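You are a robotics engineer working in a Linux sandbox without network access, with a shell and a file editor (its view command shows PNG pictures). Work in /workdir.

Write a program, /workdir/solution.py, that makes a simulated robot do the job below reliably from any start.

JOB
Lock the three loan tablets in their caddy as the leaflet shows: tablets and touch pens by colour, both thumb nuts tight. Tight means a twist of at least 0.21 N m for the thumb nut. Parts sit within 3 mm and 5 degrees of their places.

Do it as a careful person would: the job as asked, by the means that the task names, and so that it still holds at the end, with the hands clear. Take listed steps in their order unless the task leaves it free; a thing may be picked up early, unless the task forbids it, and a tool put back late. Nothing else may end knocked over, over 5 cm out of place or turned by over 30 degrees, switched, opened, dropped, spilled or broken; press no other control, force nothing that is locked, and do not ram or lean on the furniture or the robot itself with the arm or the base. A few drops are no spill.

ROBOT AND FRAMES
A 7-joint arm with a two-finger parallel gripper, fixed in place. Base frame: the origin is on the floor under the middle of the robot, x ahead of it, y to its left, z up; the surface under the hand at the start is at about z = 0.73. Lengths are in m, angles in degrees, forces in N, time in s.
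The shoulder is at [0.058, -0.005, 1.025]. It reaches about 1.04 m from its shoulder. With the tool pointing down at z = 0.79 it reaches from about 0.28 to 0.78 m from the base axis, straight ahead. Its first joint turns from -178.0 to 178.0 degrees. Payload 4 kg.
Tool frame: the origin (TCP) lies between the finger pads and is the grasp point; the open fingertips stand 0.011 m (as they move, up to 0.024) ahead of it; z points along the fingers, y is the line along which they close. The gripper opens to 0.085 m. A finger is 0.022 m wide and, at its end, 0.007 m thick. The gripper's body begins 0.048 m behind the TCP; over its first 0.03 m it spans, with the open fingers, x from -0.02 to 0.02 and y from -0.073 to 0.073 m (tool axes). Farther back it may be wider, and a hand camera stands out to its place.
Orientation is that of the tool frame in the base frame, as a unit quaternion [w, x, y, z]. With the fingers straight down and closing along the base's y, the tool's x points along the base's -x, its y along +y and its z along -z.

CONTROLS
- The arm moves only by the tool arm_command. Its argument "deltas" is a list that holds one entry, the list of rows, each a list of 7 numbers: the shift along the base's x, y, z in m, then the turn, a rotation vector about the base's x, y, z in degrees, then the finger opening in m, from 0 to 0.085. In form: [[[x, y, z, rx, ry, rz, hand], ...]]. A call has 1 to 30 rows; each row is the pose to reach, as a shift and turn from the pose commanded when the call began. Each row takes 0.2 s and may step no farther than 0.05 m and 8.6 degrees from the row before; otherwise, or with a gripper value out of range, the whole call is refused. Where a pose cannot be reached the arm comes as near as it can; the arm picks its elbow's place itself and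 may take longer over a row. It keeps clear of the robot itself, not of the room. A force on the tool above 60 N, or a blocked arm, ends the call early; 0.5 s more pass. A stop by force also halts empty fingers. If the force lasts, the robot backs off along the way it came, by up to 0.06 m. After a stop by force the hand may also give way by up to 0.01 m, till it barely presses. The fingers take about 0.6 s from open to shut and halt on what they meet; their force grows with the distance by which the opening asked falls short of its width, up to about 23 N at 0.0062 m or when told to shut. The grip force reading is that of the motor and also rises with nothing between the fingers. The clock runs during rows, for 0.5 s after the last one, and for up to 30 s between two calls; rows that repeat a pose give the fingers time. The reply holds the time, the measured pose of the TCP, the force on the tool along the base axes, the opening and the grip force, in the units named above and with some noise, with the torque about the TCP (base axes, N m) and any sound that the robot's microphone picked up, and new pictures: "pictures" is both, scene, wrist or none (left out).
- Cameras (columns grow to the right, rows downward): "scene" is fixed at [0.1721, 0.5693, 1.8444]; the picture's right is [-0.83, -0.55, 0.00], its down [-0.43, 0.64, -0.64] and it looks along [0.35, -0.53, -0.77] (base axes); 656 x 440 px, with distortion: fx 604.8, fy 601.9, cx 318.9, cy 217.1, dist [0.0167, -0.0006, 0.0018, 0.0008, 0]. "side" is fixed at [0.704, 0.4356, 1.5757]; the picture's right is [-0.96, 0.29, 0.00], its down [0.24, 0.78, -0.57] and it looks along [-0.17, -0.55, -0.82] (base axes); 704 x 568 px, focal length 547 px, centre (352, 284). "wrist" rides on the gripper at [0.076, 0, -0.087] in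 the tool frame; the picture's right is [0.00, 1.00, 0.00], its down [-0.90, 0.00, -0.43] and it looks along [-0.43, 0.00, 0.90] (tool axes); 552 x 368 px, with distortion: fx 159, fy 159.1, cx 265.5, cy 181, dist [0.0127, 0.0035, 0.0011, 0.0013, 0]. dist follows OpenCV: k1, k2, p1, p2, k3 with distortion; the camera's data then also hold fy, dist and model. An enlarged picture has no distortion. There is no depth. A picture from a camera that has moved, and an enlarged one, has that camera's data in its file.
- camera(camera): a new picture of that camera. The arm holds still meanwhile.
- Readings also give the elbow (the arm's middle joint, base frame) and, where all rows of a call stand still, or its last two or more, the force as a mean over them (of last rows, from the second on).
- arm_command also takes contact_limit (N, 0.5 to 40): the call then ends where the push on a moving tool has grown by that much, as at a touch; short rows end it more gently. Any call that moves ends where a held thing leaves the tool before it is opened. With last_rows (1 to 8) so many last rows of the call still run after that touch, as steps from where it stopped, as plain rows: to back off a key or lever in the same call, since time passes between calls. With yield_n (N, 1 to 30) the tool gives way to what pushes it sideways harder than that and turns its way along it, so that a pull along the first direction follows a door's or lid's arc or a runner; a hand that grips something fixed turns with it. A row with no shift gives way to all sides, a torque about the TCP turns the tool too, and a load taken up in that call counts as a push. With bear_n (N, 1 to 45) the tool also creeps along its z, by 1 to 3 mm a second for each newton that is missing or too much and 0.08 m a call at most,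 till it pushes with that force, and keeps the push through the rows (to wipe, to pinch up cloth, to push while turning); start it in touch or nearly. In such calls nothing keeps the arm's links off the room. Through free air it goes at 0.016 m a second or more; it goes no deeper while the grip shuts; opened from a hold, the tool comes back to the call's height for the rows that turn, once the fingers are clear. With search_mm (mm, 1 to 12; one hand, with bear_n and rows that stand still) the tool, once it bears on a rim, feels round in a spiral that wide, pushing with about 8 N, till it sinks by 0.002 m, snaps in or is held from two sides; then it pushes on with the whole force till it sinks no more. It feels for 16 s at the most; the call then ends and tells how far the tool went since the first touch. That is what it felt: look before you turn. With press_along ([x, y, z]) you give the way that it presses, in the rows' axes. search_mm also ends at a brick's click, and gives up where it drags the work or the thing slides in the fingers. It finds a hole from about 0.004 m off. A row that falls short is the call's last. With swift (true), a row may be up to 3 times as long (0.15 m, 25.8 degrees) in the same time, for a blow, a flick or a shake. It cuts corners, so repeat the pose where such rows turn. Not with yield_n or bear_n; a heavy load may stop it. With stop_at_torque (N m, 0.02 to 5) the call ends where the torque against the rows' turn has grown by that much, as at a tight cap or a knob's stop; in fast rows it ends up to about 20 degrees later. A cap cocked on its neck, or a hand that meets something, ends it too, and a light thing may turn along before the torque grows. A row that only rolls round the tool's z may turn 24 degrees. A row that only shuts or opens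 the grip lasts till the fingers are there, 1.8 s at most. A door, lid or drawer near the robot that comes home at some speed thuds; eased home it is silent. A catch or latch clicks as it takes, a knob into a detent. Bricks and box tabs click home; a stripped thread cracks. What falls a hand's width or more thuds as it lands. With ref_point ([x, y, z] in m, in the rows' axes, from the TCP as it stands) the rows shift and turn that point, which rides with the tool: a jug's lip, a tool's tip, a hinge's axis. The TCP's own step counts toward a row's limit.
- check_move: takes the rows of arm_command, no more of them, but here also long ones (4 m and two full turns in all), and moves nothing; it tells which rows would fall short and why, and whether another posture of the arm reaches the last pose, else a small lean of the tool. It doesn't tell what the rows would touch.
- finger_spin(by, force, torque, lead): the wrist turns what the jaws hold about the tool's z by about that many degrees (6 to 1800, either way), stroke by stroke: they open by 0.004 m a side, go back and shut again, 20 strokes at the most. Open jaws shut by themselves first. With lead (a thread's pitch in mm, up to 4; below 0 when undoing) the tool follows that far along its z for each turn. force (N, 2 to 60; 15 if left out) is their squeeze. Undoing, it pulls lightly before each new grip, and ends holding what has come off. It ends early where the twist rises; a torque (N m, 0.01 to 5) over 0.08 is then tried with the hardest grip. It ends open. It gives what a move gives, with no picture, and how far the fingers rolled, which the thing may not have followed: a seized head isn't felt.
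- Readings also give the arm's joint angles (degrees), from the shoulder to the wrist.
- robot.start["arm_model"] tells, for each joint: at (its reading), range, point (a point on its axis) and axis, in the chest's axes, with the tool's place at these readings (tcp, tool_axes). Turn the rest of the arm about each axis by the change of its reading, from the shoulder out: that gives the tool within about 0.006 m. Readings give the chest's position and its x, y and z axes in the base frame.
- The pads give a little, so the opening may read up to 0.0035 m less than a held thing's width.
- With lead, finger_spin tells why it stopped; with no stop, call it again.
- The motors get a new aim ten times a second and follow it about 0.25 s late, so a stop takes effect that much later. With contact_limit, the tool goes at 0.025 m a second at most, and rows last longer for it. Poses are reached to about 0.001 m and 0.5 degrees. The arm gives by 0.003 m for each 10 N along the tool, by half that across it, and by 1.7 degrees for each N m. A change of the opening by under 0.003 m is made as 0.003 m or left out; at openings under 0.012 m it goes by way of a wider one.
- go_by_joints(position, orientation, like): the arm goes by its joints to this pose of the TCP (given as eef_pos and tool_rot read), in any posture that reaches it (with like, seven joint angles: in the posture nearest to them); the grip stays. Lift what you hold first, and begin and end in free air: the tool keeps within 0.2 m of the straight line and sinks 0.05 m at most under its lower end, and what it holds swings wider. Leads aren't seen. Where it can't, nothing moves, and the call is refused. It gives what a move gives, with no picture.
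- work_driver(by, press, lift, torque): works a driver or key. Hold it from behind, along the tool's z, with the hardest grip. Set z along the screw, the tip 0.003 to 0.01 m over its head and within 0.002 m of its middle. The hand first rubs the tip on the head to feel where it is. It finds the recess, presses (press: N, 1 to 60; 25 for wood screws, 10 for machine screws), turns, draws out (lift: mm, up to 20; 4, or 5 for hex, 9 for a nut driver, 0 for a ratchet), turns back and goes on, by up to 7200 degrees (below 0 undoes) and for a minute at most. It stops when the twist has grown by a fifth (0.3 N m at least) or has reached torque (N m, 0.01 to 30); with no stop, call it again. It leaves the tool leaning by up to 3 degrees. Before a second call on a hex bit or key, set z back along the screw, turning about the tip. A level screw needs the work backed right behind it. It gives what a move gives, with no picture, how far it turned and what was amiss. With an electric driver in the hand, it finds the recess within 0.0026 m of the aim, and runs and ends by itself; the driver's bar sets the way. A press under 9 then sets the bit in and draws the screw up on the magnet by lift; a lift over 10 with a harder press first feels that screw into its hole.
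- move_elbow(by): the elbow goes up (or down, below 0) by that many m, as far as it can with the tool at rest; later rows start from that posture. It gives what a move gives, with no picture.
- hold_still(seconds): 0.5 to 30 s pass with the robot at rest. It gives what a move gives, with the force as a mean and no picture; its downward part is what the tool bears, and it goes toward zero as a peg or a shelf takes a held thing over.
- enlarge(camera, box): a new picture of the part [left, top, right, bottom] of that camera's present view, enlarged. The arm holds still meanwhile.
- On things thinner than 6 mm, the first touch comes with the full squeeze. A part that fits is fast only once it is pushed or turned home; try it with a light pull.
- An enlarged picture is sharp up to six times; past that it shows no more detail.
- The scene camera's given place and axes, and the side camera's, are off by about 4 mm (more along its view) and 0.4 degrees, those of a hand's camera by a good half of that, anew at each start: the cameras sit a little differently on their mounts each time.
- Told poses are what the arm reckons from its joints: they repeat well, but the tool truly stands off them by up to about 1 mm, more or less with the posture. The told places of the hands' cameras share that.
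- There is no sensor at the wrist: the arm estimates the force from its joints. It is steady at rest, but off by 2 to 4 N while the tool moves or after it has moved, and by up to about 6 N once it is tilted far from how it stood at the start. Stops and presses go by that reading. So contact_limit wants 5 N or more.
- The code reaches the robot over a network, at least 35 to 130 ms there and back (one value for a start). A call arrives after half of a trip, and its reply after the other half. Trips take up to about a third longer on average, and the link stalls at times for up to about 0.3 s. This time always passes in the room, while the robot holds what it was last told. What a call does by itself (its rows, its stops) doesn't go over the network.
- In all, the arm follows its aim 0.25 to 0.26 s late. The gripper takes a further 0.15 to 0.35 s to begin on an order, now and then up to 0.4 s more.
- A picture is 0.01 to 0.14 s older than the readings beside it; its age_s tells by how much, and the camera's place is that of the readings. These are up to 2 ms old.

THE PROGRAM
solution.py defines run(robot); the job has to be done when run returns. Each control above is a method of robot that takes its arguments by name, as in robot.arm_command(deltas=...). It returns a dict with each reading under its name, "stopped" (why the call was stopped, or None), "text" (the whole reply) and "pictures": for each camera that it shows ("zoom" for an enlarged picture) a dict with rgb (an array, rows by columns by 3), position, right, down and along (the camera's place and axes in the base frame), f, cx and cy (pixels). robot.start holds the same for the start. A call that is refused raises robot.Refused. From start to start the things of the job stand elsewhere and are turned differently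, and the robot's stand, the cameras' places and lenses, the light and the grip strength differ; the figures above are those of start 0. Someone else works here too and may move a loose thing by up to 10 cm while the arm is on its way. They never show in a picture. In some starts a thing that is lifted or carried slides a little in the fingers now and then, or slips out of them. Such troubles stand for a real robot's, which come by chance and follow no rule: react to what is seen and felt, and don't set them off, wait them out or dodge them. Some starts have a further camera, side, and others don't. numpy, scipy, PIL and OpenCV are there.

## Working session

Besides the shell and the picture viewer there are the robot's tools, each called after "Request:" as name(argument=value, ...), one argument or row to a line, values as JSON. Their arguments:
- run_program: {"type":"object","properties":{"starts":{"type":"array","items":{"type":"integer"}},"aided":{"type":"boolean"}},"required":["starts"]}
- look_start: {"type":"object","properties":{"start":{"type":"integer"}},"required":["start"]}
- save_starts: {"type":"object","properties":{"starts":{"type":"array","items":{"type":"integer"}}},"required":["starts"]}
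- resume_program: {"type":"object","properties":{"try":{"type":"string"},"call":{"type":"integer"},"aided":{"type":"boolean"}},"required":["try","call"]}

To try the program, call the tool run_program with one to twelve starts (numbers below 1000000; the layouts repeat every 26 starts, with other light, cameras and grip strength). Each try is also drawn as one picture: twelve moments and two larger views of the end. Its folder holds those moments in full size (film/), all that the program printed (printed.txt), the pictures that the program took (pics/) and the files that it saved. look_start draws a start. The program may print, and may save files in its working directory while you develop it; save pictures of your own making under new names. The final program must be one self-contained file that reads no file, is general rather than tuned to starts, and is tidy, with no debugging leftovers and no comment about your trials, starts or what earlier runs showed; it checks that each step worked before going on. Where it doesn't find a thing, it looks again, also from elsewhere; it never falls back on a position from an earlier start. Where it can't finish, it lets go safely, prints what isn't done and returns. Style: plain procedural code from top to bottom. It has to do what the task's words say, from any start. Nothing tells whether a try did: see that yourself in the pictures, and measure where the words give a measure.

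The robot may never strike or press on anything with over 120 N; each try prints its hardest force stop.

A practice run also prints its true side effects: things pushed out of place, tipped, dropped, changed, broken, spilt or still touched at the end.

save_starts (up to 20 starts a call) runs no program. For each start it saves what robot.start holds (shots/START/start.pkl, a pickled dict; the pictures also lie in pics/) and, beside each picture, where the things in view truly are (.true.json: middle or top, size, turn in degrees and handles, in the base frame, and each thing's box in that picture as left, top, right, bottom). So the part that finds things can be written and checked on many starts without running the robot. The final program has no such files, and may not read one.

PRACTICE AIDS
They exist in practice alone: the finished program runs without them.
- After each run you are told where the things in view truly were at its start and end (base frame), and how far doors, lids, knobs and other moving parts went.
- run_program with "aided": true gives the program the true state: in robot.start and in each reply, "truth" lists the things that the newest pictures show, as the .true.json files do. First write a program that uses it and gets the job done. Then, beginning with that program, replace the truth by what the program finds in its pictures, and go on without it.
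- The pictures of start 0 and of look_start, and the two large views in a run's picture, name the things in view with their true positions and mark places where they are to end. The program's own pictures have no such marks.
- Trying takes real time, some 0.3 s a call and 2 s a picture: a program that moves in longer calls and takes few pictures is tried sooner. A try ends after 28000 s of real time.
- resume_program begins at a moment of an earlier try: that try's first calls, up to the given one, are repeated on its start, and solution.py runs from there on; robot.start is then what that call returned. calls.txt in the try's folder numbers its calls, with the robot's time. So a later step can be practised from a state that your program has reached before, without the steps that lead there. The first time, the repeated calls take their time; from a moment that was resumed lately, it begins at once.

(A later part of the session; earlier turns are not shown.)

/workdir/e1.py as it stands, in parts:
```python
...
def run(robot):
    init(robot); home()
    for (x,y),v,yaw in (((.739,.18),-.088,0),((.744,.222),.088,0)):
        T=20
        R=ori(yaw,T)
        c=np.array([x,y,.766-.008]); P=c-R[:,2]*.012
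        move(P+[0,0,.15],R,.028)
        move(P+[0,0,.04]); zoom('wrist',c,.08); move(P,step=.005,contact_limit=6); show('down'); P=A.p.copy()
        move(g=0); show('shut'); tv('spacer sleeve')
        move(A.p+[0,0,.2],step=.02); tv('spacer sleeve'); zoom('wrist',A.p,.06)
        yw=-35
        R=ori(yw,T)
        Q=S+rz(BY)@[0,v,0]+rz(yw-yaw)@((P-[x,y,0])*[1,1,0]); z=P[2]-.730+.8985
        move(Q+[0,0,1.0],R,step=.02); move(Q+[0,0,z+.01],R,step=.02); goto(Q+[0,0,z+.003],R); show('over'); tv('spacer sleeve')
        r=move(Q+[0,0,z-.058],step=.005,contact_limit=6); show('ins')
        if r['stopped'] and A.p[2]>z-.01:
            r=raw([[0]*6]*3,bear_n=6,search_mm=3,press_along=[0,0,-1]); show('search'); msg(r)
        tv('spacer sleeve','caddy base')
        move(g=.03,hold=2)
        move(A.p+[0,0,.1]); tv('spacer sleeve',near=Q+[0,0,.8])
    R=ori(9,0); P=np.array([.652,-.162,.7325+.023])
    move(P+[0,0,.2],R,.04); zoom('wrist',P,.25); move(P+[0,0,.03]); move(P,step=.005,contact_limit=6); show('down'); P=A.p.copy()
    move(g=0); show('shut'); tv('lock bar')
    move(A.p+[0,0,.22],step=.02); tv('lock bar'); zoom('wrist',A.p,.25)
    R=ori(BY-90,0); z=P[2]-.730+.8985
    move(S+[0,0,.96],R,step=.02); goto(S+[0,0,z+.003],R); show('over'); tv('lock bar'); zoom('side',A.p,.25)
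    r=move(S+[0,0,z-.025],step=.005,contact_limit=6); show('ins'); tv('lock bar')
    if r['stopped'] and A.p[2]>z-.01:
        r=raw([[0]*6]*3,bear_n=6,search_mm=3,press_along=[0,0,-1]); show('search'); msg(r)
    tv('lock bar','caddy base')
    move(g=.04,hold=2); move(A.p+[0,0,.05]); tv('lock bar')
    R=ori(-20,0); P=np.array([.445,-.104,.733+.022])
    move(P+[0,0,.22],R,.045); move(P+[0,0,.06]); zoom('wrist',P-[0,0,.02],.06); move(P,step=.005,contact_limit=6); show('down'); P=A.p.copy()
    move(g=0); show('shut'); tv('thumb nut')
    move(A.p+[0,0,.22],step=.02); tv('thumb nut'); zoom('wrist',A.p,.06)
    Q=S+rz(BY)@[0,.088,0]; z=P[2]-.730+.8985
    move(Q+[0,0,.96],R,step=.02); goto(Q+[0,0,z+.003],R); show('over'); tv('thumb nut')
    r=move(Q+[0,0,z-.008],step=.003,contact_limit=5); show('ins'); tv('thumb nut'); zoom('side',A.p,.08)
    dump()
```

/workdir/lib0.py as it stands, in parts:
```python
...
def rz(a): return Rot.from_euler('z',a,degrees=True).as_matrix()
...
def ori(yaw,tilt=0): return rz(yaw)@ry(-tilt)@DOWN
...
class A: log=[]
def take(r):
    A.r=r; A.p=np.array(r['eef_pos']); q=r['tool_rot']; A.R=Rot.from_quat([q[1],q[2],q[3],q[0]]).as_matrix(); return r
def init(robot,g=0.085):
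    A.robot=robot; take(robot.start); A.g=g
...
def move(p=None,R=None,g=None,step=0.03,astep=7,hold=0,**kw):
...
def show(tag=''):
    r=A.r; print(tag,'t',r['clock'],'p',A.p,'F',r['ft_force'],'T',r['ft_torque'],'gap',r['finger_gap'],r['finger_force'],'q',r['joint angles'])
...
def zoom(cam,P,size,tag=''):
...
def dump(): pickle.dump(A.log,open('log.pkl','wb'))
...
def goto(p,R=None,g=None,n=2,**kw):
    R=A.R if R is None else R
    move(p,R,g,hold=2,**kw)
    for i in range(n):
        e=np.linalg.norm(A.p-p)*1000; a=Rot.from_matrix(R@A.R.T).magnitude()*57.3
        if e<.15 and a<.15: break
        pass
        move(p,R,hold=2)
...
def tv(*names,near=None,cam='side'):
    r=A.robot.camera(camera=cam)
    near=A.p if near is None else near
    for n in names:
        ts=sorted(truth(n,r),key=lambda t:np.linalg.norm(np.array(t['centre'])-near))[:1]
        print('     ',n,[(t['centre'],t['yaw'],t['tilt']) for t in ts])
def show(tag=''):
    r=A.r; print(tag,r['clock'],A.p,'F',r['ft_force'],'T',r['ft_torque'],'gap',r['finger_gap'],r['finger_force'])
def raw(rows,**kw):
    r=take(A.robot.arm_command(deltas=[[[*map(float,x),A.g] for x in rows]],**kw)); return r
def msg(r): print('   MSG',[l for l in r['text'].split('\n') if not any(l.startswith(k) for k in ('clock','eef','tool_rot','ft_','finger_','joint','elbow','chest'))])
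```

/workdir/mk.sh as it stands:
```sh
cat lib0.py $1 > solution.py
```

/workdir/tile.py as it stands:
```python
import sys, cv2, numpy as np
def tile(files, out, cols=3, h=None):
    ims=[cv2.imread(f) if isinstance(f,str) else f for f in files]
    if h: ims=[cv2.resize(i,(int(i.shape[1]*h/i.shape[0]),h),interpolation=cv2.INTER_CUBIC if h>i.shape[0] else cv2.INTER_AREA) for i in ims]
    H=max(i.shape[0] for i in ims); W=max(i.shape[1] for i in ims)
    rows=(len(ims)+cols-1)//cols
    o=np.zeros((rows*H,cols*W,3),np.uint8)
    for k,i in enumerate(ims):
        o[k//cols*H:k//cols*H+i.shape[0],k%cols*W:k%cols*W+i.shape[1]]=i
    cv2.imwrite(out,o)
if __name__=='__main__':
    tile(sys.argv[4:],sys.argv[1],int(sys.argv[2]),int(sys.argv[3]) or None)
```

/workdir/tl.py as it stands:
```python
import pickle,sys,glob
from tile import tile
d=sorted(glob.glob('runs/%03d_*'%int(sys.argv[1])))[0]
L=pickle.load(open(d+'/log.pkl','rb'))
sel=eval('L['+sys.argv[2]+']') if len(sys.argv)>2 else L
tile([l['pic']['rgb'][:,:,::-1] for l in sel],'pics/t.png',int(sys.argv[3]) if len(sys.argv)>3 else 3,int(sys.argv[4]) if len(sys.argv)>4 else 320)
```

Request:
run_program(
  starts=[0],
  aided=true,
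)

```text
start 0: the program ran to its end; ended at 110 s after 81 calls; force stops 0; side effects: caddy nut1 is still touched; picture: runs/011_start0/film.png
truly, at the start (base frame, m): caddy base middle [0.627, -0.327, 0.815], turned -90.0 degrees; loan tablet middle [0.605, -0.017, 0.803], turned -90.0 degrees; loan tablet middle [0.605, 0.015, 0.803], turned -90.0 degrees; loan tablet middle [0.605, 0.048, 0.803], turned -90.0 degrees; divider middle [0.605, 0.08, 0.776], turned -90.0 degrees; divider middle [0.605, 0.107, 0.776], turned -90.0 degrees; divider middle [0.605, 0.134, 0.776], turned -90.0 degrees; divider middle [0.605, 0.161, 0.776], turned -90.0 degrees; touch pen middle [0.63, 0.22, 0.789], turned -90.0 degrees; touch pen middle [0.67, 0.22, 0.789], turned -90.0 degrees; touch pen middle [0.71, 0.22, 0.789], turned -90.0 degrees; lock bar middle [0.652, -0.162, 0.736], turned 9.0 degrees; spacer sleeve middle [0.744, 0.222, 0.748], turned 137.0 degrees; spacer sleeve middle [0.739, 0.18, 0.748], turned -32.0 degrees; thumb nut middle [0.429, -0.193, 0.737], turned 105.0 degrees; thumb nut middle [0.445, -0.104, 0.737], turned -85.0 degrees
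truly, at the end (base frame, m): caddy base middle [0.627, -0.327, 0.815], turned -90.0 degrees; loan tablet middle [0.605, -0.017, 0.803], turned -90.0 degrees; loan tablet middle [0.605, 0.015, 0.803], turned -90.0 degrees; loan tablet middle [0.605, 0.048, 0.803], turned -90.0 degrees; divider middle [0.605, 0.08, 0.776], turned -90.0 degrees; divider middle [0.605, 0.107, 0.776], turned -90.0 degrees; divider middle [0.605, 0.134, 0.776], turned -90.0 degrees; divider middle [0.605, 0.161, 0.776], turned -90.0 degrees; touch pen middle [0.63, 0.22, 0.789], turned -90.0 degrees; touch pen middle [0.67, 0.22, 0.789], turned -90.0 degrees; touch pen middle [0.706, 0.216, 0.789], turned -101.0 degrees; lock bar middle [0.641, -0.327, 0.875], turned -89.0 degrees; spacer sleeve middle [0.748, 0.223, 0.748], turned 137.0 degrees; spacer sleeve middle [0.641, -0.415, 0.858], turned -49.0 degrees; thumb nut middle [0.429, -0.193, 0.737], turned 105.0 degrees; thumb nut middle [0.64, -0.239, 0.902], turned -86.0 degrees
.2] T [-0.06, 0.26, 0.02] gap 0.0276 0.0
shut 50.0 [0.7409 0.2229 0.7915] F [0.5, 0.4, 3.8] T [0.05, 0.16, 0.02] gap 0.0 13.1
      spacer sleeve [([0.747, 0.223, 0.748], 137.0, 1)]
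STOP stopped in row 3: the held thing left the tool; the commanded pose is now the measured one
      spacer sleeve [([0.748, 0.223, 0.748], 137.0, 0)]
over 61.4 [ 0.6384 -0.2373  0.9591] F [-0.4, 0.7, -1.0] T [-0.01, 0.02, 0.02] gap 0.0 16.3
      spacer sleeve [([0.641, -0.415, 0.858], -49.0, 0)]
STOP stopped in row 10: the force on the tool changed by as much as was asked; the commanded pose now lies on the row's line, as far along as the tool got
ins 64.1 [ 0.638  -0.2375  0.924 ] F [0.5, 0.6, 1.2] T [-0.02, 0.19, 0.04] gap 0.0 16.5
      spacer sleeve [([0.641, -0.415, 0.858], -49.0, 0)]
      caddy base [([0.627, -0.327, 0.815], -90.0, 0)]
      spacer sleeve [([0.641, -0.415, 0.858], -49.0, 0)]
down 72.9 [ 0.6515 -0.1622  0.7548] F [0.3, 0.8, 2.3] T [-0.09, 0.22, 0.08] gap 0.04 0.1
shut 74.1 [ 0.652  -0.1622  0.7551] F [-0.3, 0.6, 2.0] T [-0.03, 0.08, 0.02] gap 0.024 22.5
      lock bar [([0.652, -0.162, 0.736], 9.0, 0)]
      lock bar [([0.652, -0.161, 0.956], 9.0, 0)]
over 84.6 [ 0.6416 -0.3278  0.9265] F [0.0, 0.3, 0.1] T [0.03, 0.07, 0.2] gap 0.024 22.8
      lock bar [([0.642, -0.327, 0.907], -89.0, 0)]
STOP stopped in row 5: the force on the tool changed by as much as was asked; the commanded pose now lies on the row's line, as far along as the tool got
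ins 86.4 [ 0.6417 -0.3275  0.9118] F [-0.1, 1.1, 0.4] T [-0.13, 0.05, 0.07] gap 0.024 22.6
      lock bar [([0.642, -0.328, 0.893], -90.0, 2)]
      lock bar [([0.642, -0.328, 0.893], -90.0, 2)]
      caddy base [([0.627, -0.327, 0.815], -90.0, 0)]
      lock bar [([0.641, -0.327, 0.875], -90.0, 5)]
down 97.0 [ 0.4451 -0.1045  0.755 ] F [-0.9, 0.7, 1.7] T [-0.02, 0.0, 0.13] gap 0.0452 0.0
shut 98.4 [ 0.445  -0.1044  0.7547] F [-0.6, 0.7, 1.5] T [0.0, 0.01, 0.13] gap 0.0296 23.1
      thumb nut [([0.445, -0.104, 0.737], -85.0, 1)]
      thumb nut [([0.445, -0.104, 0.958], -86.0, 1)]
over 108.2 [ 0.6411 -0.2401  0.9263] F [0.5, 0.9, 1.4] T [-0.08, 0.07, 0.13] gap 0.0296 23.1
      thumb nut [([0.641, -0.24, 0.909], -86.0, 1)]
STOP stopped in row 4: the force on the tool changed by as much as was asked; the commanded pose now lies on the row's line, as far along as the tool got
ins 110.0 [ 0.6404 -0.2392  0.9195] F [1.0, 0.6, 2.2] T [0.02, 0.12, 0.08] gap 0.0296 23.6
      thumb nut [([0.64, -0.239, 0.902], -86.0, 0)]
```

```bash
cd /workdir && cut -c1-250 runs/011_start0/printed.txt | head -24; python3 tl.py 11 : 4 280; tail -3 runs/011_start0/calls.txt
```

```text
STOP stopped in row 9: the force on the tool changed by as much as was asked; the commanded pose now lies on the row's line, as far along as the tool got
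down 17.3 [0.7353 0.1797 0.7737] F [-1.0, 0.6, 2.5] T [0.04, 0.07, 0.1] gap 0.028 0.5
shut 18.5 [0.735  0.1792 0.7748] F [0.1, 1.5, 2.6] T [0.02, 0.04, -0.05] gap 0.0176 23.1
      spacer sleeve [([0.738, 0.179, 0.748], -31.0, 0)]
      spacer sleeve [([0.738, 0.18, 0.947], -31.0, 0)]
over 35.4 [ 0.6387 -0.4143  0.9445] F [-0.7, 0.6, 1.3] T [0.01, 0.04, 0.07] gap 0.0176 22.7
      spacer sleeve [([0.641, -0.416, 0.918], -66.0, 0)]
STOP stopped in row 5: the force on the tool changed by as much as was asked; the commanded pose now lies on the row's line, as far along as the tool got
ins 37.0 [ 0.6383 -0.4134  0.9316] F [-1.0, 1.4, 0.8] T [-0.12, -0.01, 0.08] gap 0.0172 22.6
      spacer sleeve [([0.641, -0.415, 0.905], -65.0, 1)]
      caddy base [([0.627, -0.327, 0.815], -90.0, 0)]
      spacer sleeve [([0.641, -0.415, 0.858], -49.0, 0)]
STOP stopped in row 7: the force on the tool changed by as much as was asked; the commanded pose now lies on the row's line, as far along as the tool got
down 48.5 [0.7408 0.2218 0.7874] F [1.7, 1.2, 0.2] T [-0.06, 0.26, 0.02] gap 0.0276 0.0
shut 50.0 [0.7409 0.2229 0.7915] F [0.5, 0.4, 3.8] T [0.05, 0.16, 0.02] gap 0.0 13.1
      spacer sleeve [([0.747, 0.223, 0.748], 137.0, 1)]
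STOP stopped in row 3: the held thing left the tool; the commanded pose is now the measured one
      spacer sleeve [([0.748, 0.223, 0.748], 137.0, 0)]
over 61.4 [ 0.6384 -0.2373  0.9591] F [-0.4, 0.7, -1.0] T [-0.01, 0.02, 0.02] gap 0.0 16.3
      spacer sleeve [([0.641, -0.415, 0.858], -49.0, 0)]
STOP stopped in row 10: the force on the tool changed by as much as was asked; the commanded pose now lies on the row's line, as far along as the tool got
ins 64.1 [ 0.638  -0.2375  0.924 ] F [0.5, 0.6, 1.2] T [-0.02, 0.19, 0.04] gap 0.0 16.5
      spacer sleeve [([0.641, -0.415, 0.858], -49.0, 0)]
      caddy base [([0.627, -0.327, 0.815], -90.0, 0)]
79 110.0 s arm_command
80 110.1 s camera
81 110.2 s enlarge
```

View /workdir/pics/t.png

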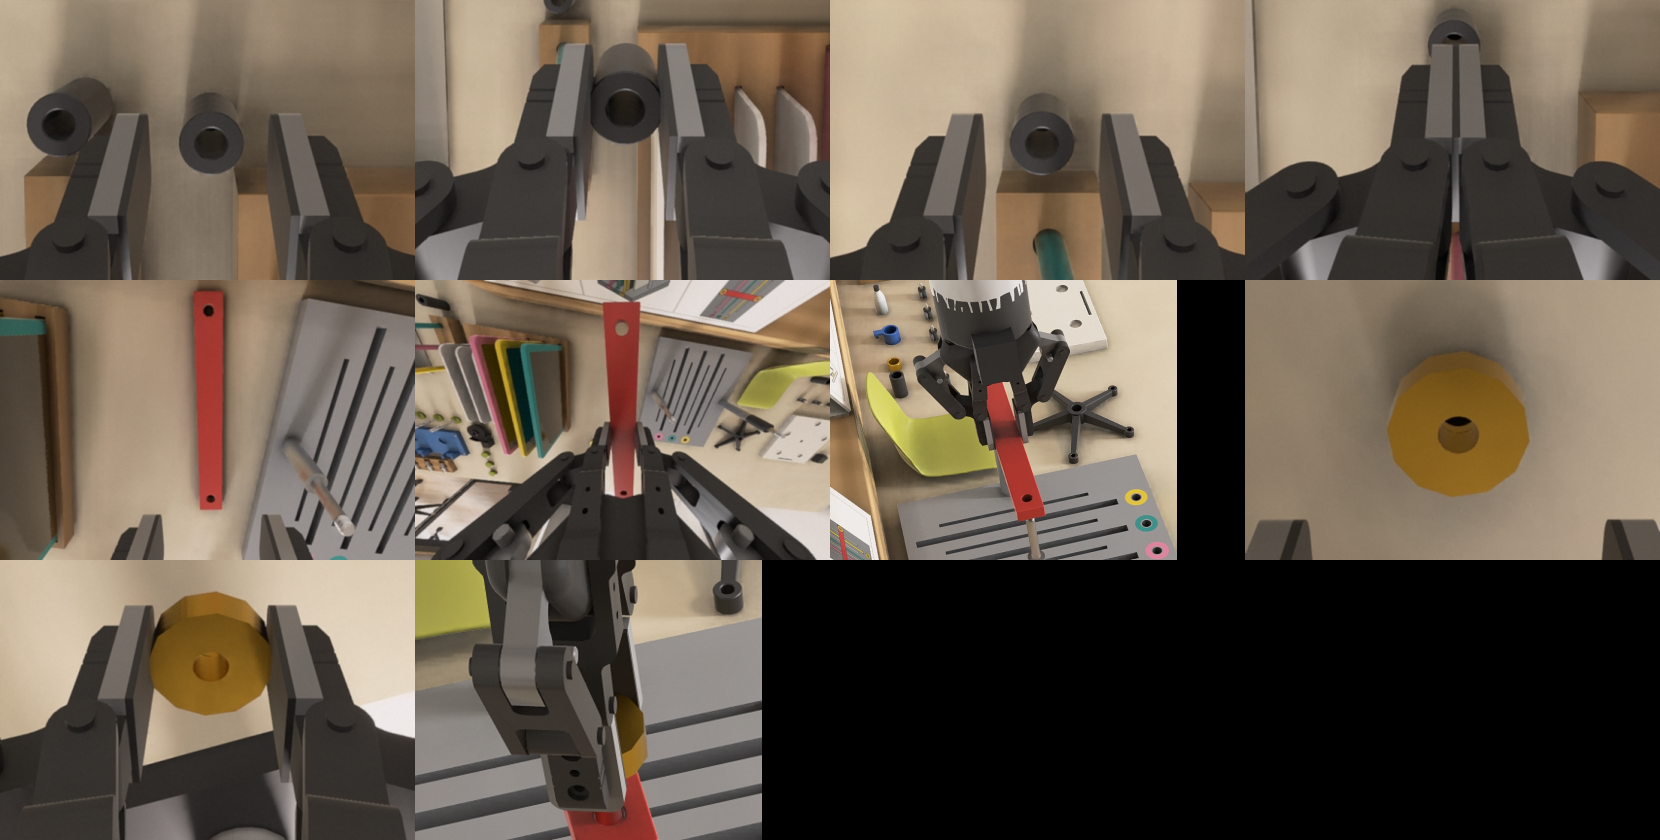

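```bash
cd /workdir && python3 - <<'EOF'
s=open('e1.py').read()
s=s.replace("    for (x,y),v,yaw in","""    for x,v in ((.63,-.04),(.67,.04),(.71,0)):
        T=20;R=ori(0,T)
        c=np.array([x,.22,.844-.012]); P=c-R[:,2]*.010
        move(P+[0,0,.15],R,.022)
        move(P+[0,0,.04]); move(P,step=.005,contact_limit=8); show('down'); P=A.p.copy()
        move(g=0); show('shut')
        move(A.p+[0,0,.03],step=.005); move(A.p+[0,0,.17],step=.02); tv('touch pen')
        if v==0: zoom('wrist',A.p+[0,0,-.04],.1)
        Q=S+rz(BY)@[-.128,v,0]+((P-[x,.22,0])*[1,1,0]); z=P[2]-.734+.7556
        move(Q+[0,0,1.02],R,step=.02); move(Q+[0,0,z+.01],R,step=.02); goto(Q+[0,0,z+.003],R); show('over'); tv('touch pen')
        if v==0: zoom('wrist',A.p+[0,0,-.04],.1)
        r=move(Q+[0,0,z-.025],step=.005,contact_limit=8); show('ins')
        if A.p[2]>z-.01:
            r=raw([[0]*6]*3,bear_n=6,search_mm=3,press_along=[0,0,-1]); show('search'); msg(r)
        move(g=.02,hold=2)
        move(A.p+[0,0,.15]); tv('touch pen',near=Q+[0,0,.8])
    for (x,y),v,yaw in""")
s=s.replace("zoom('wrist',c,.08); ","").replace("; zoom('wrist',A.p,.06)","").replace("; zoom('wrist',P,.25)","").replace("; zoom('wrist',A.p,.25)","").replace("; zoom('side',A.p,.25)","").replace("zoom('wrist',P-[0,0,.02],.06); ","").replace("contact_limit=6","contact_limit=8")
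s=s.replace("    dump()","""    for i in range(4):
        r=take(robot.finger_spin(by=1080,force=15,torque=.3,lead=1.25)); show('spin'); msg(r); tv('thumb nut','caddy base','lock bar')
    zoom('side',A.p,.08)
    dump()""")
open('e1.py','w').write(s)
EOF
sh mk.sh e1.py
```

```text
(no output)
```

Request:
run_program(
  starts=[0],
  aided=true,
)

```text
start 0: the program ran to its end; ended at 403 s after 134 calls; force stops 0; side effects: none; picture: runs/012_start0/film.png
truly, at the start (base frame, m): caddy base middle [0.627, -0.327, 0.815], turned -90.0 degrees; loan tablet middle [0.605, -0.017, 0.803], turned -90.0 degrees; loan tablet middle [0.605, 0.015, 0.803], turned -90.0 degrees; loan tablet middle [0.605, 0.048, 0.803], turned -90.0 degrees; divider middle [0.605, 0.08, 0.776], turned -90.0 degrees; divider middle [0.605, 0.107, 0.776], turned -90.0 degrees; divider middle [0.605, 0.134, 0.776], turned -90.0 degrees; divider middle [0.605, 0.161, 0.776], turned -90.0 degrees; touch pen middle [0.63, 0.22, 0.789], turned -90.0 degrees; touch pen middle [0.67, 0.22, 0.789], turned -90.0 degrees; touch pen middle [0.71, 0.22, 0.789], turned -90.0 degrees; lock bar middle [0.652, -0.162, 0.736], turned 9.0 degrees; spacer sleeve middle [0.744, 0.222, 0.748], turned 137.0 degrees; spacer sleeve middle [0.739, 0.18, 0.748], turned -32.0 degrees; thumb nut middle [0.429, -0.193, 0.737], turned 105.0 degrees; thumb nut middle [0.445, -0.104, 0.737], turned -85.0 degrees
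truly, at the end (base frame, m): caddy base middle [0.627, -0.327, 0.815], turned -90.0 degrees; loan tablet middle [0.605, -0.017, 0.803], turned -90.0 degrees; loan tablet middle [0.605, 0.015, 0.803], turned -90.0 degrees; loan tablet middle [0.605, 0.048, 0.803], turned -90.0 degrees; divider middle [0.605, 0.08, 0.776], turned -90.0 degrees; divider middle [0.605, 0.107, 0.776], turned -90.0 degrees; divider middle [0.605, 0.134, 0.776], turned -90.0 degrees; divider middle [0.605, 0.161, 0.776], turned -90.0 degrees; touch pen middle [0.513, -0.367, 0.791], turned -90.0 degrees; touch pen middle [0.515, -0.285, 0.791], turned -90.0 degrees; touch pen middle [0.514, -0.327, 0.791], turned -90.0 degrees; lock bar middle [0.642, -0.327, 0.882], turned -90.0 degrees; spacer sleeve middle [0.64, -0.239, 0.858], turned 102.0 degrees; spacer sleeve middle [0.642, -0.415, 0.858], turned -65.0 degrees; thumb nut middle [0.429, -0.193, 0.737], turned 105.0 degrees; thumb nut middle [0.641, -0.239, 0.895], turned -108.0 degrees
183.0 [ 0.6413 -0.3267  0.9124] F [-0.1, 2.5, 0.2] T [-0.22, 0.0, 0.03] gap 0.024 22.9
      lock bar [([0.642, -0.328, 0.893], -90.0, 0)]
      lock bar [([0.642, -0.328, 0.893], -90.0, 0)]
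      caddy base [([0.627, -0.327, 0.815], -90.0, 0)]
      lock bar [([0.642, -0.328, 0.882], -90.0, 0)]
down 193.3 [ 0.4445 -0.1038  0.7551] F [-1.1, 1.6, 2.2] T [-0.09, -0.03, 0.03] gap 0.0452 0.1
shut 195.0 [ 0.4446 -0.1038  0.7553] F [-1.2, 1.7, 2.2] T [-0.1, -0.06, 0.04] gap 0.0296 23.0
      thumb nut [([0.445, -0.104, 0.737], -86.0, 0)]
      thumb nut [([0.445, -0.104, 0.958], -86.0, 0)]
over 204.8 [ 0.6404 -0.2393  0.9265] F [0.8, 0.1, 0.2] T [0.11, 0.14, 0.08] gap 0.0296 23.1
      thumb nut [([0.641, -0.239, 0.909], -86.0, 1)]
STOP stopped in row 4: the force on the tool changed by as much as was asked; the commanded pose now lies on the row's line, as far along as the tool got
ins 206.3 [ 0.6405 -0.2391  0.9203] F [-0.3, 1.3, 1.5] T [-0.04, -0.04, 0.09] gap 0.0296 22.8
      thumb nut [([0.641, -0.239, 0.902], -87.0, 0)]
spin 269.5 [ 0.6406 -0.2396  0.9162] F [-0.5, 0.2, 0.1] T [0.08, -0.13, 0.08] gap 0.0444 0.0
   MSG ['mean force: [-0.6, 0.23, 0.0]', 'fingers rolled: 900.0', 'strokes: 6']
      thumb nut [([0.641, -0.239, 0.899], 91.0, 0)]
      caddy base [([0.627, -0.327, 0.815], -90.0, 0)]
      lock bar [([0.642, -0.328, 0.882], -90.0, 0)]
spin 341.8 [ 0.6409 -0.2394  0.913 ] F [-1.2, 1.1, -0.8] T [-0.09, -0.14, 0.11] gap 0.0444 0.0
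   MSG ['mean force: [-1.29, 1.06, -0.98]', 'fingers rolled: 900.0', 'strokes: 6']
      thumb nut [([0.641, -0.239, 0.896], -93.0, 0)]
      caddy base [([0.627, -0.327, 0.815], -90.0, 0)]
      lock bar [([0.642, -0.327, 0.882], -90.0, 0)]
spin 390.7 [ 0.6407 -0.2388  0.9118] F [0.5, 0.1, -0.8] T [0.12, 0.21, 0.05] gap 0.0444 0.0
   MSG ['mean force: [0.25, 0.22, -0.81]', 'fingers rolled: 361.0', 'strokes: 5', 'stopped: the twist at the wrist rose to the torque asked for']
      thumb nut [([0.641, -0.239, 0.895], -108.0, 0)]
      caddy base [([0.627, -0.327, 0.815], -90.0, 0)]
      lock bar [([0.642, -0.327, 0.882], -90.0, 0)]
spin 402.6 [ 0.6408 -0.2387  0.9119] F [-0.4, 1.9, 0.0] T [-0.22, 0.01, -0.06] gap 0.0444 0.1
   MSG ['mean force: [-0.5, 1.91, 0.09]', 'fingers rolled: 1.0', 'strokes: 2', 'stopped: the twist at the wrist rose to the torque asked for']
      thumb nut [([0.641, -0.239, 0.895], -108.0, 0)]
      caddy base [([0.627, -0.327, 0.815], -90.0, 0)]
      lock bar [([0.642, -0.327, 0.882], -90.0, 0)]
```

```bash
cd /workdir; grep -v -e '^shut' -e '^down' runs/012_start0/printed.txt | cut -c1-110 | head -52; python3 tl.py 12 : 4 280; grep -n -B2 -m1 finger_spin runs/012_start0/calls.txt
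```

```text
      touch pen [([0.631, 0.219, 0.989], -90.0, 0)]
over 34.6 [ 0.509  -0.3683  0.8658] F [-0.6, 0.6, 0.6] T [0.1, 0.07, -0.05] gap 0.0088 22.3
      touch pen [([0.512, -0.368, 0.814], -90.0, 1)]
STOP stopped in row 6: the force on the tool changed by as much as was asked; the commanded pose now lies on t
ins 36.8 [ 0.5099 -0.3686  0.8432] F [-0.3, 1.9, 2.4] T [-0.12, 0.12, 0.03] gap 0.0088 23.1
      touch pen [([0.513, -0.368, 0.791], -90.0, 1)]
      touch pen [([0.669, 0.22, 0.989], -90.0, 0)]
over 66.3 [ 0.5091 -0.2881  0.8649] F [0.3, 0.5, 0.3] T [-0.02, 0.23, -0.03] gap 0.0088 22.3
      touch pen [([0.511, -0.288, 0.813], -90.0, 1)]
STOP stopped in row 6: the force on the tool changed by as much as was asked; the commanded pose now lies on t
ins 68.3 [ 0.5091 -0.2881  0.8431] F [-0.1, 0.1, 2.1] T [0.03, 0.08, 0.12] gap 0.0088 22.4
      touch pen [([0.515, -0.286, 0.791], -90.0, 3)]
      touch pen [([0.71, 0.22, 0.989], -90.0, 0)]
over 97.8 [ 0.5095 -0.3283  0.8651] F [-0.4, 0.8, 2.3] T [0.02, 0.12, -0.1] gap 0.0088 23.0
      touch pen [([0.514, -0.328, 0.813], -90.0, 0)]
STOP stopped in row 6: the force on the tool changed by as much as was asked; the commanded pose now lies on t
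ins 100.1 [ 0.5091 -0.3282  0.8429] F [-1.7, 0.6, 2.1] T [0.03, 0.01, 0.01] gap 0.0088 22.8
      touch pen [([0.513, -0.328, 0.791], -90.0, 0)]
      spacer sleeve [([0.739, 0.18, 0.748], -32.0, 0)]
      spacer sleeve [([0.739, 0.18, 0.947], -32.0, 0)]
over 128.2 [ 0.6375 -0.4126  0.9413] F [-0.2, -0.6, -0.4] T [0.14, 0.19, 0.03] gap 0.0176 22.4
      spacer sleeve [([0.641, -0.415, 0.919], -66.0, 0)]
ins 131.5 [ 0.6382 -0.4131  0.8804] F [0.0, 0.4, 0.5] T [0.04, 0.14, 0.11] gap 0.0176 22.6
      spacer sleeve [([0.641, -0.415, 0.859], -66.0, 0)]
      caddy base [([0.627, -0.327, 0.815], -90.0, 0)]
      spacer sleeve [([0.642, -0.415, 0.858], -65.0, 0)]
      spacer sleeve [([0.744, 0.223, 0.748], 137.0, 0)]
      spacer sleeve [([0.743, 0.222, 0.948], 137.0, 0)]
over 157.6 [ 0.6379 -0.2369  0.9412] F [-0.3, -0.3, 0.8] T [0.21, 0.14, 0.12] gap 0.018 22.8
      spacer sleeve [([0.641, -0.239, 0.919], 102.0, 0)]
ins 160.9 [ 0.6369 -0.2369  0.8794] F [0.1, 0.3, 1.9] T [0.14, 0.16, 0.1] gap 0.018 22.7
      spacer sleeve [([0.64, -0.239, 0.858], 102.0, 0)]
      caddy base [([0.627, -0.327, 0.815], -90.0, 0)]
      spacer sleeve [([0.64, -0.239, 0.858], 102.0, 0)]
      lock bar [([0.652, -0.162, 0.736], 9.0, 0)]
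      lock bar [([0.652, -0.161, 0.957], 9.0, 0)]
over 181.2 [ 0.6413 -0.3272  0.9264] F [-1.2, 2.4, 0.3] T [-0.3, -0.06, -0.02] gap 0.024 22.6
      lock bar [([0.641, -0.328, 0.907], -90.0, 0)]
STOP stopped in row 6: the force on the tool changed by as much as was asked; the commanded pose now lies on t
ins 183.0 [ 0.6413 -0.3267  0.9124] F [-0.1, 2.5, 0.2] T [-0.22, 0.0, 0.03] gap 0.024 22.9
      lock bar [([0.642, -0.328, 0.893], -90.0, 0)]
      lock bar [([0.642, -0.328, 0.893], -90.0, 0)]
      caddy base [([0.627, -0.327, 0.815], -90.0, 0)]
      lock bar [([0.642, -0.328, 0.882], -90.0, 0)]
      thumb nut [([0.445, -0.104, 0.737], -86.0, 0)]
      thumb nut [([0.445, -0.104, 0.958], -86.0, 0)]
over 204.8 [ 0.6404 -0.2393  0.9265] F [0.8, 0.1, 0.2] T [0.11, 0.14, 0.08] gap 0.0296 23.1
      thumb nut [([0.641, -0.239, 0.909], -86.0, 1)]
STOP stopped in row 4: the force on the tool changed by as much as was asked; the commanded pose now lies on t
ins 206.3 [ 0.6405 -0.2391  0.9203] F [-0.3, 1.3, 1.5] T [-0.04, -0.04, 0.09] gap 0.0296 22.8
      thumb nut [([0.641, -0.239, 0.902], -87.0, 0)]
spin 269.5 [ 0.6406 -0.2396  0.9162] F [-0.5, 0.2, 0.1] T [0.08, -0.13, 0.08] gap 0.0444 0.0
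124-124 206.3 s camera
125-125 206.4 s enlarge
126:126 269.5 s finger_spin
```

View /workdir/pics/t.png

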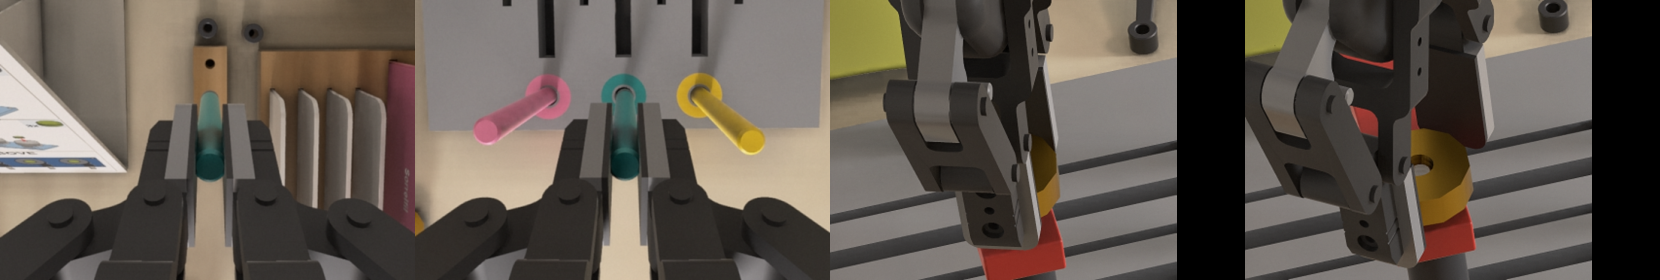

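```bash
cd /workdir && sed -n 108,118p runs/012_start0/calls.txt
cat > e1.py <<'EOF'
S=np.array([.64115,-.32716,0]); BY=.266
def run(robot):
    init(robot,.04)
    T=30
    move([.5,-.25,1.0],ori(-35,10))
    R=ori(-35,T); N=np.array([.429,-.193,.730+.0095]); H=np.array([-.002,0,.0225-.005]); P=N-R@H
    move(P+[0,0,.22],R,.045); move(P+[0,0,.03]); move(P,step=.005,contact_limit=8); show('down'); H=A.R.T@(N-A.p); print(H)
    move(g=0); show('shut'); tv('thumb nut')
    move(A.p+[0,0,.22],step=.02); tv('thumb nut'); zoom('wrist',A.p,.06)
    Q=S+rz(BY)@[0,-.088,.8985+.0095]; az=-35; W=40
    R=ori(az+W,T)
    move(Q-R@H+[0,0,.04],R,step=.02); goto(Q-R@H+[0,0,.003],R); show('over'); tv('thumb nut')
    r=move(Q-R@H-[0,0,.008],step=.003,contact_limit=6); show('ins'); tv('thumb nut'); zoom('side',A.p,.08)
    C=A.p+A.R@H; print('axis',C)
    def arc(a0,a1,dz,n,g,**kw):
        A.g=g
        rows=[[0]*6]
        p0=A.cp; R0=ori(a0,T)
        for s in list(np.linspace(0,1,n+1)[1:]):
            s=(s+(1-np.cos(s*np.pi))/2)/2
            a=a0+(a1-a0)*s; p=C+[0,0,dz*s]-ori(a,T)@H
            rows.append([*(p-p0),0,0,a-a0])
        A.cp=p
        return raw(rows,**kw)
    A.cp=A.p.copy()
    for i in range(31):
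        dz=-1.25e-3*2*W/360
        r=arc(az+W,az-W,dz,16,0,stop_at_torque=.3); C[2]+=dz
        print(i,r['clock'],((A.p+A.R@H-C)*1000).round(1),r['ft_force'],r['ft_torque'],r['finger_gap'],r['stopped'])
        if i%4==0 or i>24: tv('thumb nut')
        a=az-W
        if r['stopped']:
            a=np.degrees(np.arctan2(A.R[1,0],A.R[0,0])); print('yaw',a); A.cp=A.p.copy()
            take(robot.hold_still(seconds=1)); show('still')
        r=arc(a,az+W,0,14,.04)
        if r['stopped'] or i>24: show('back')
    tv('caddy base'); print(A.r['joint angles'])
    dump()
EOF
sh mk.sh e1.py
```

```text
108 184.8 s arm_command
109 185.7 s arm_command
110 185.8 s camera
111 188.4 s arm_command
112 190.4 s arm_command
113 193.3 s arm_command
114 195.0 s arm_command
115 195.1 s camera
116 197.9 s arm_command
117 197.9 s camera
118 201.1 s arm_command
```

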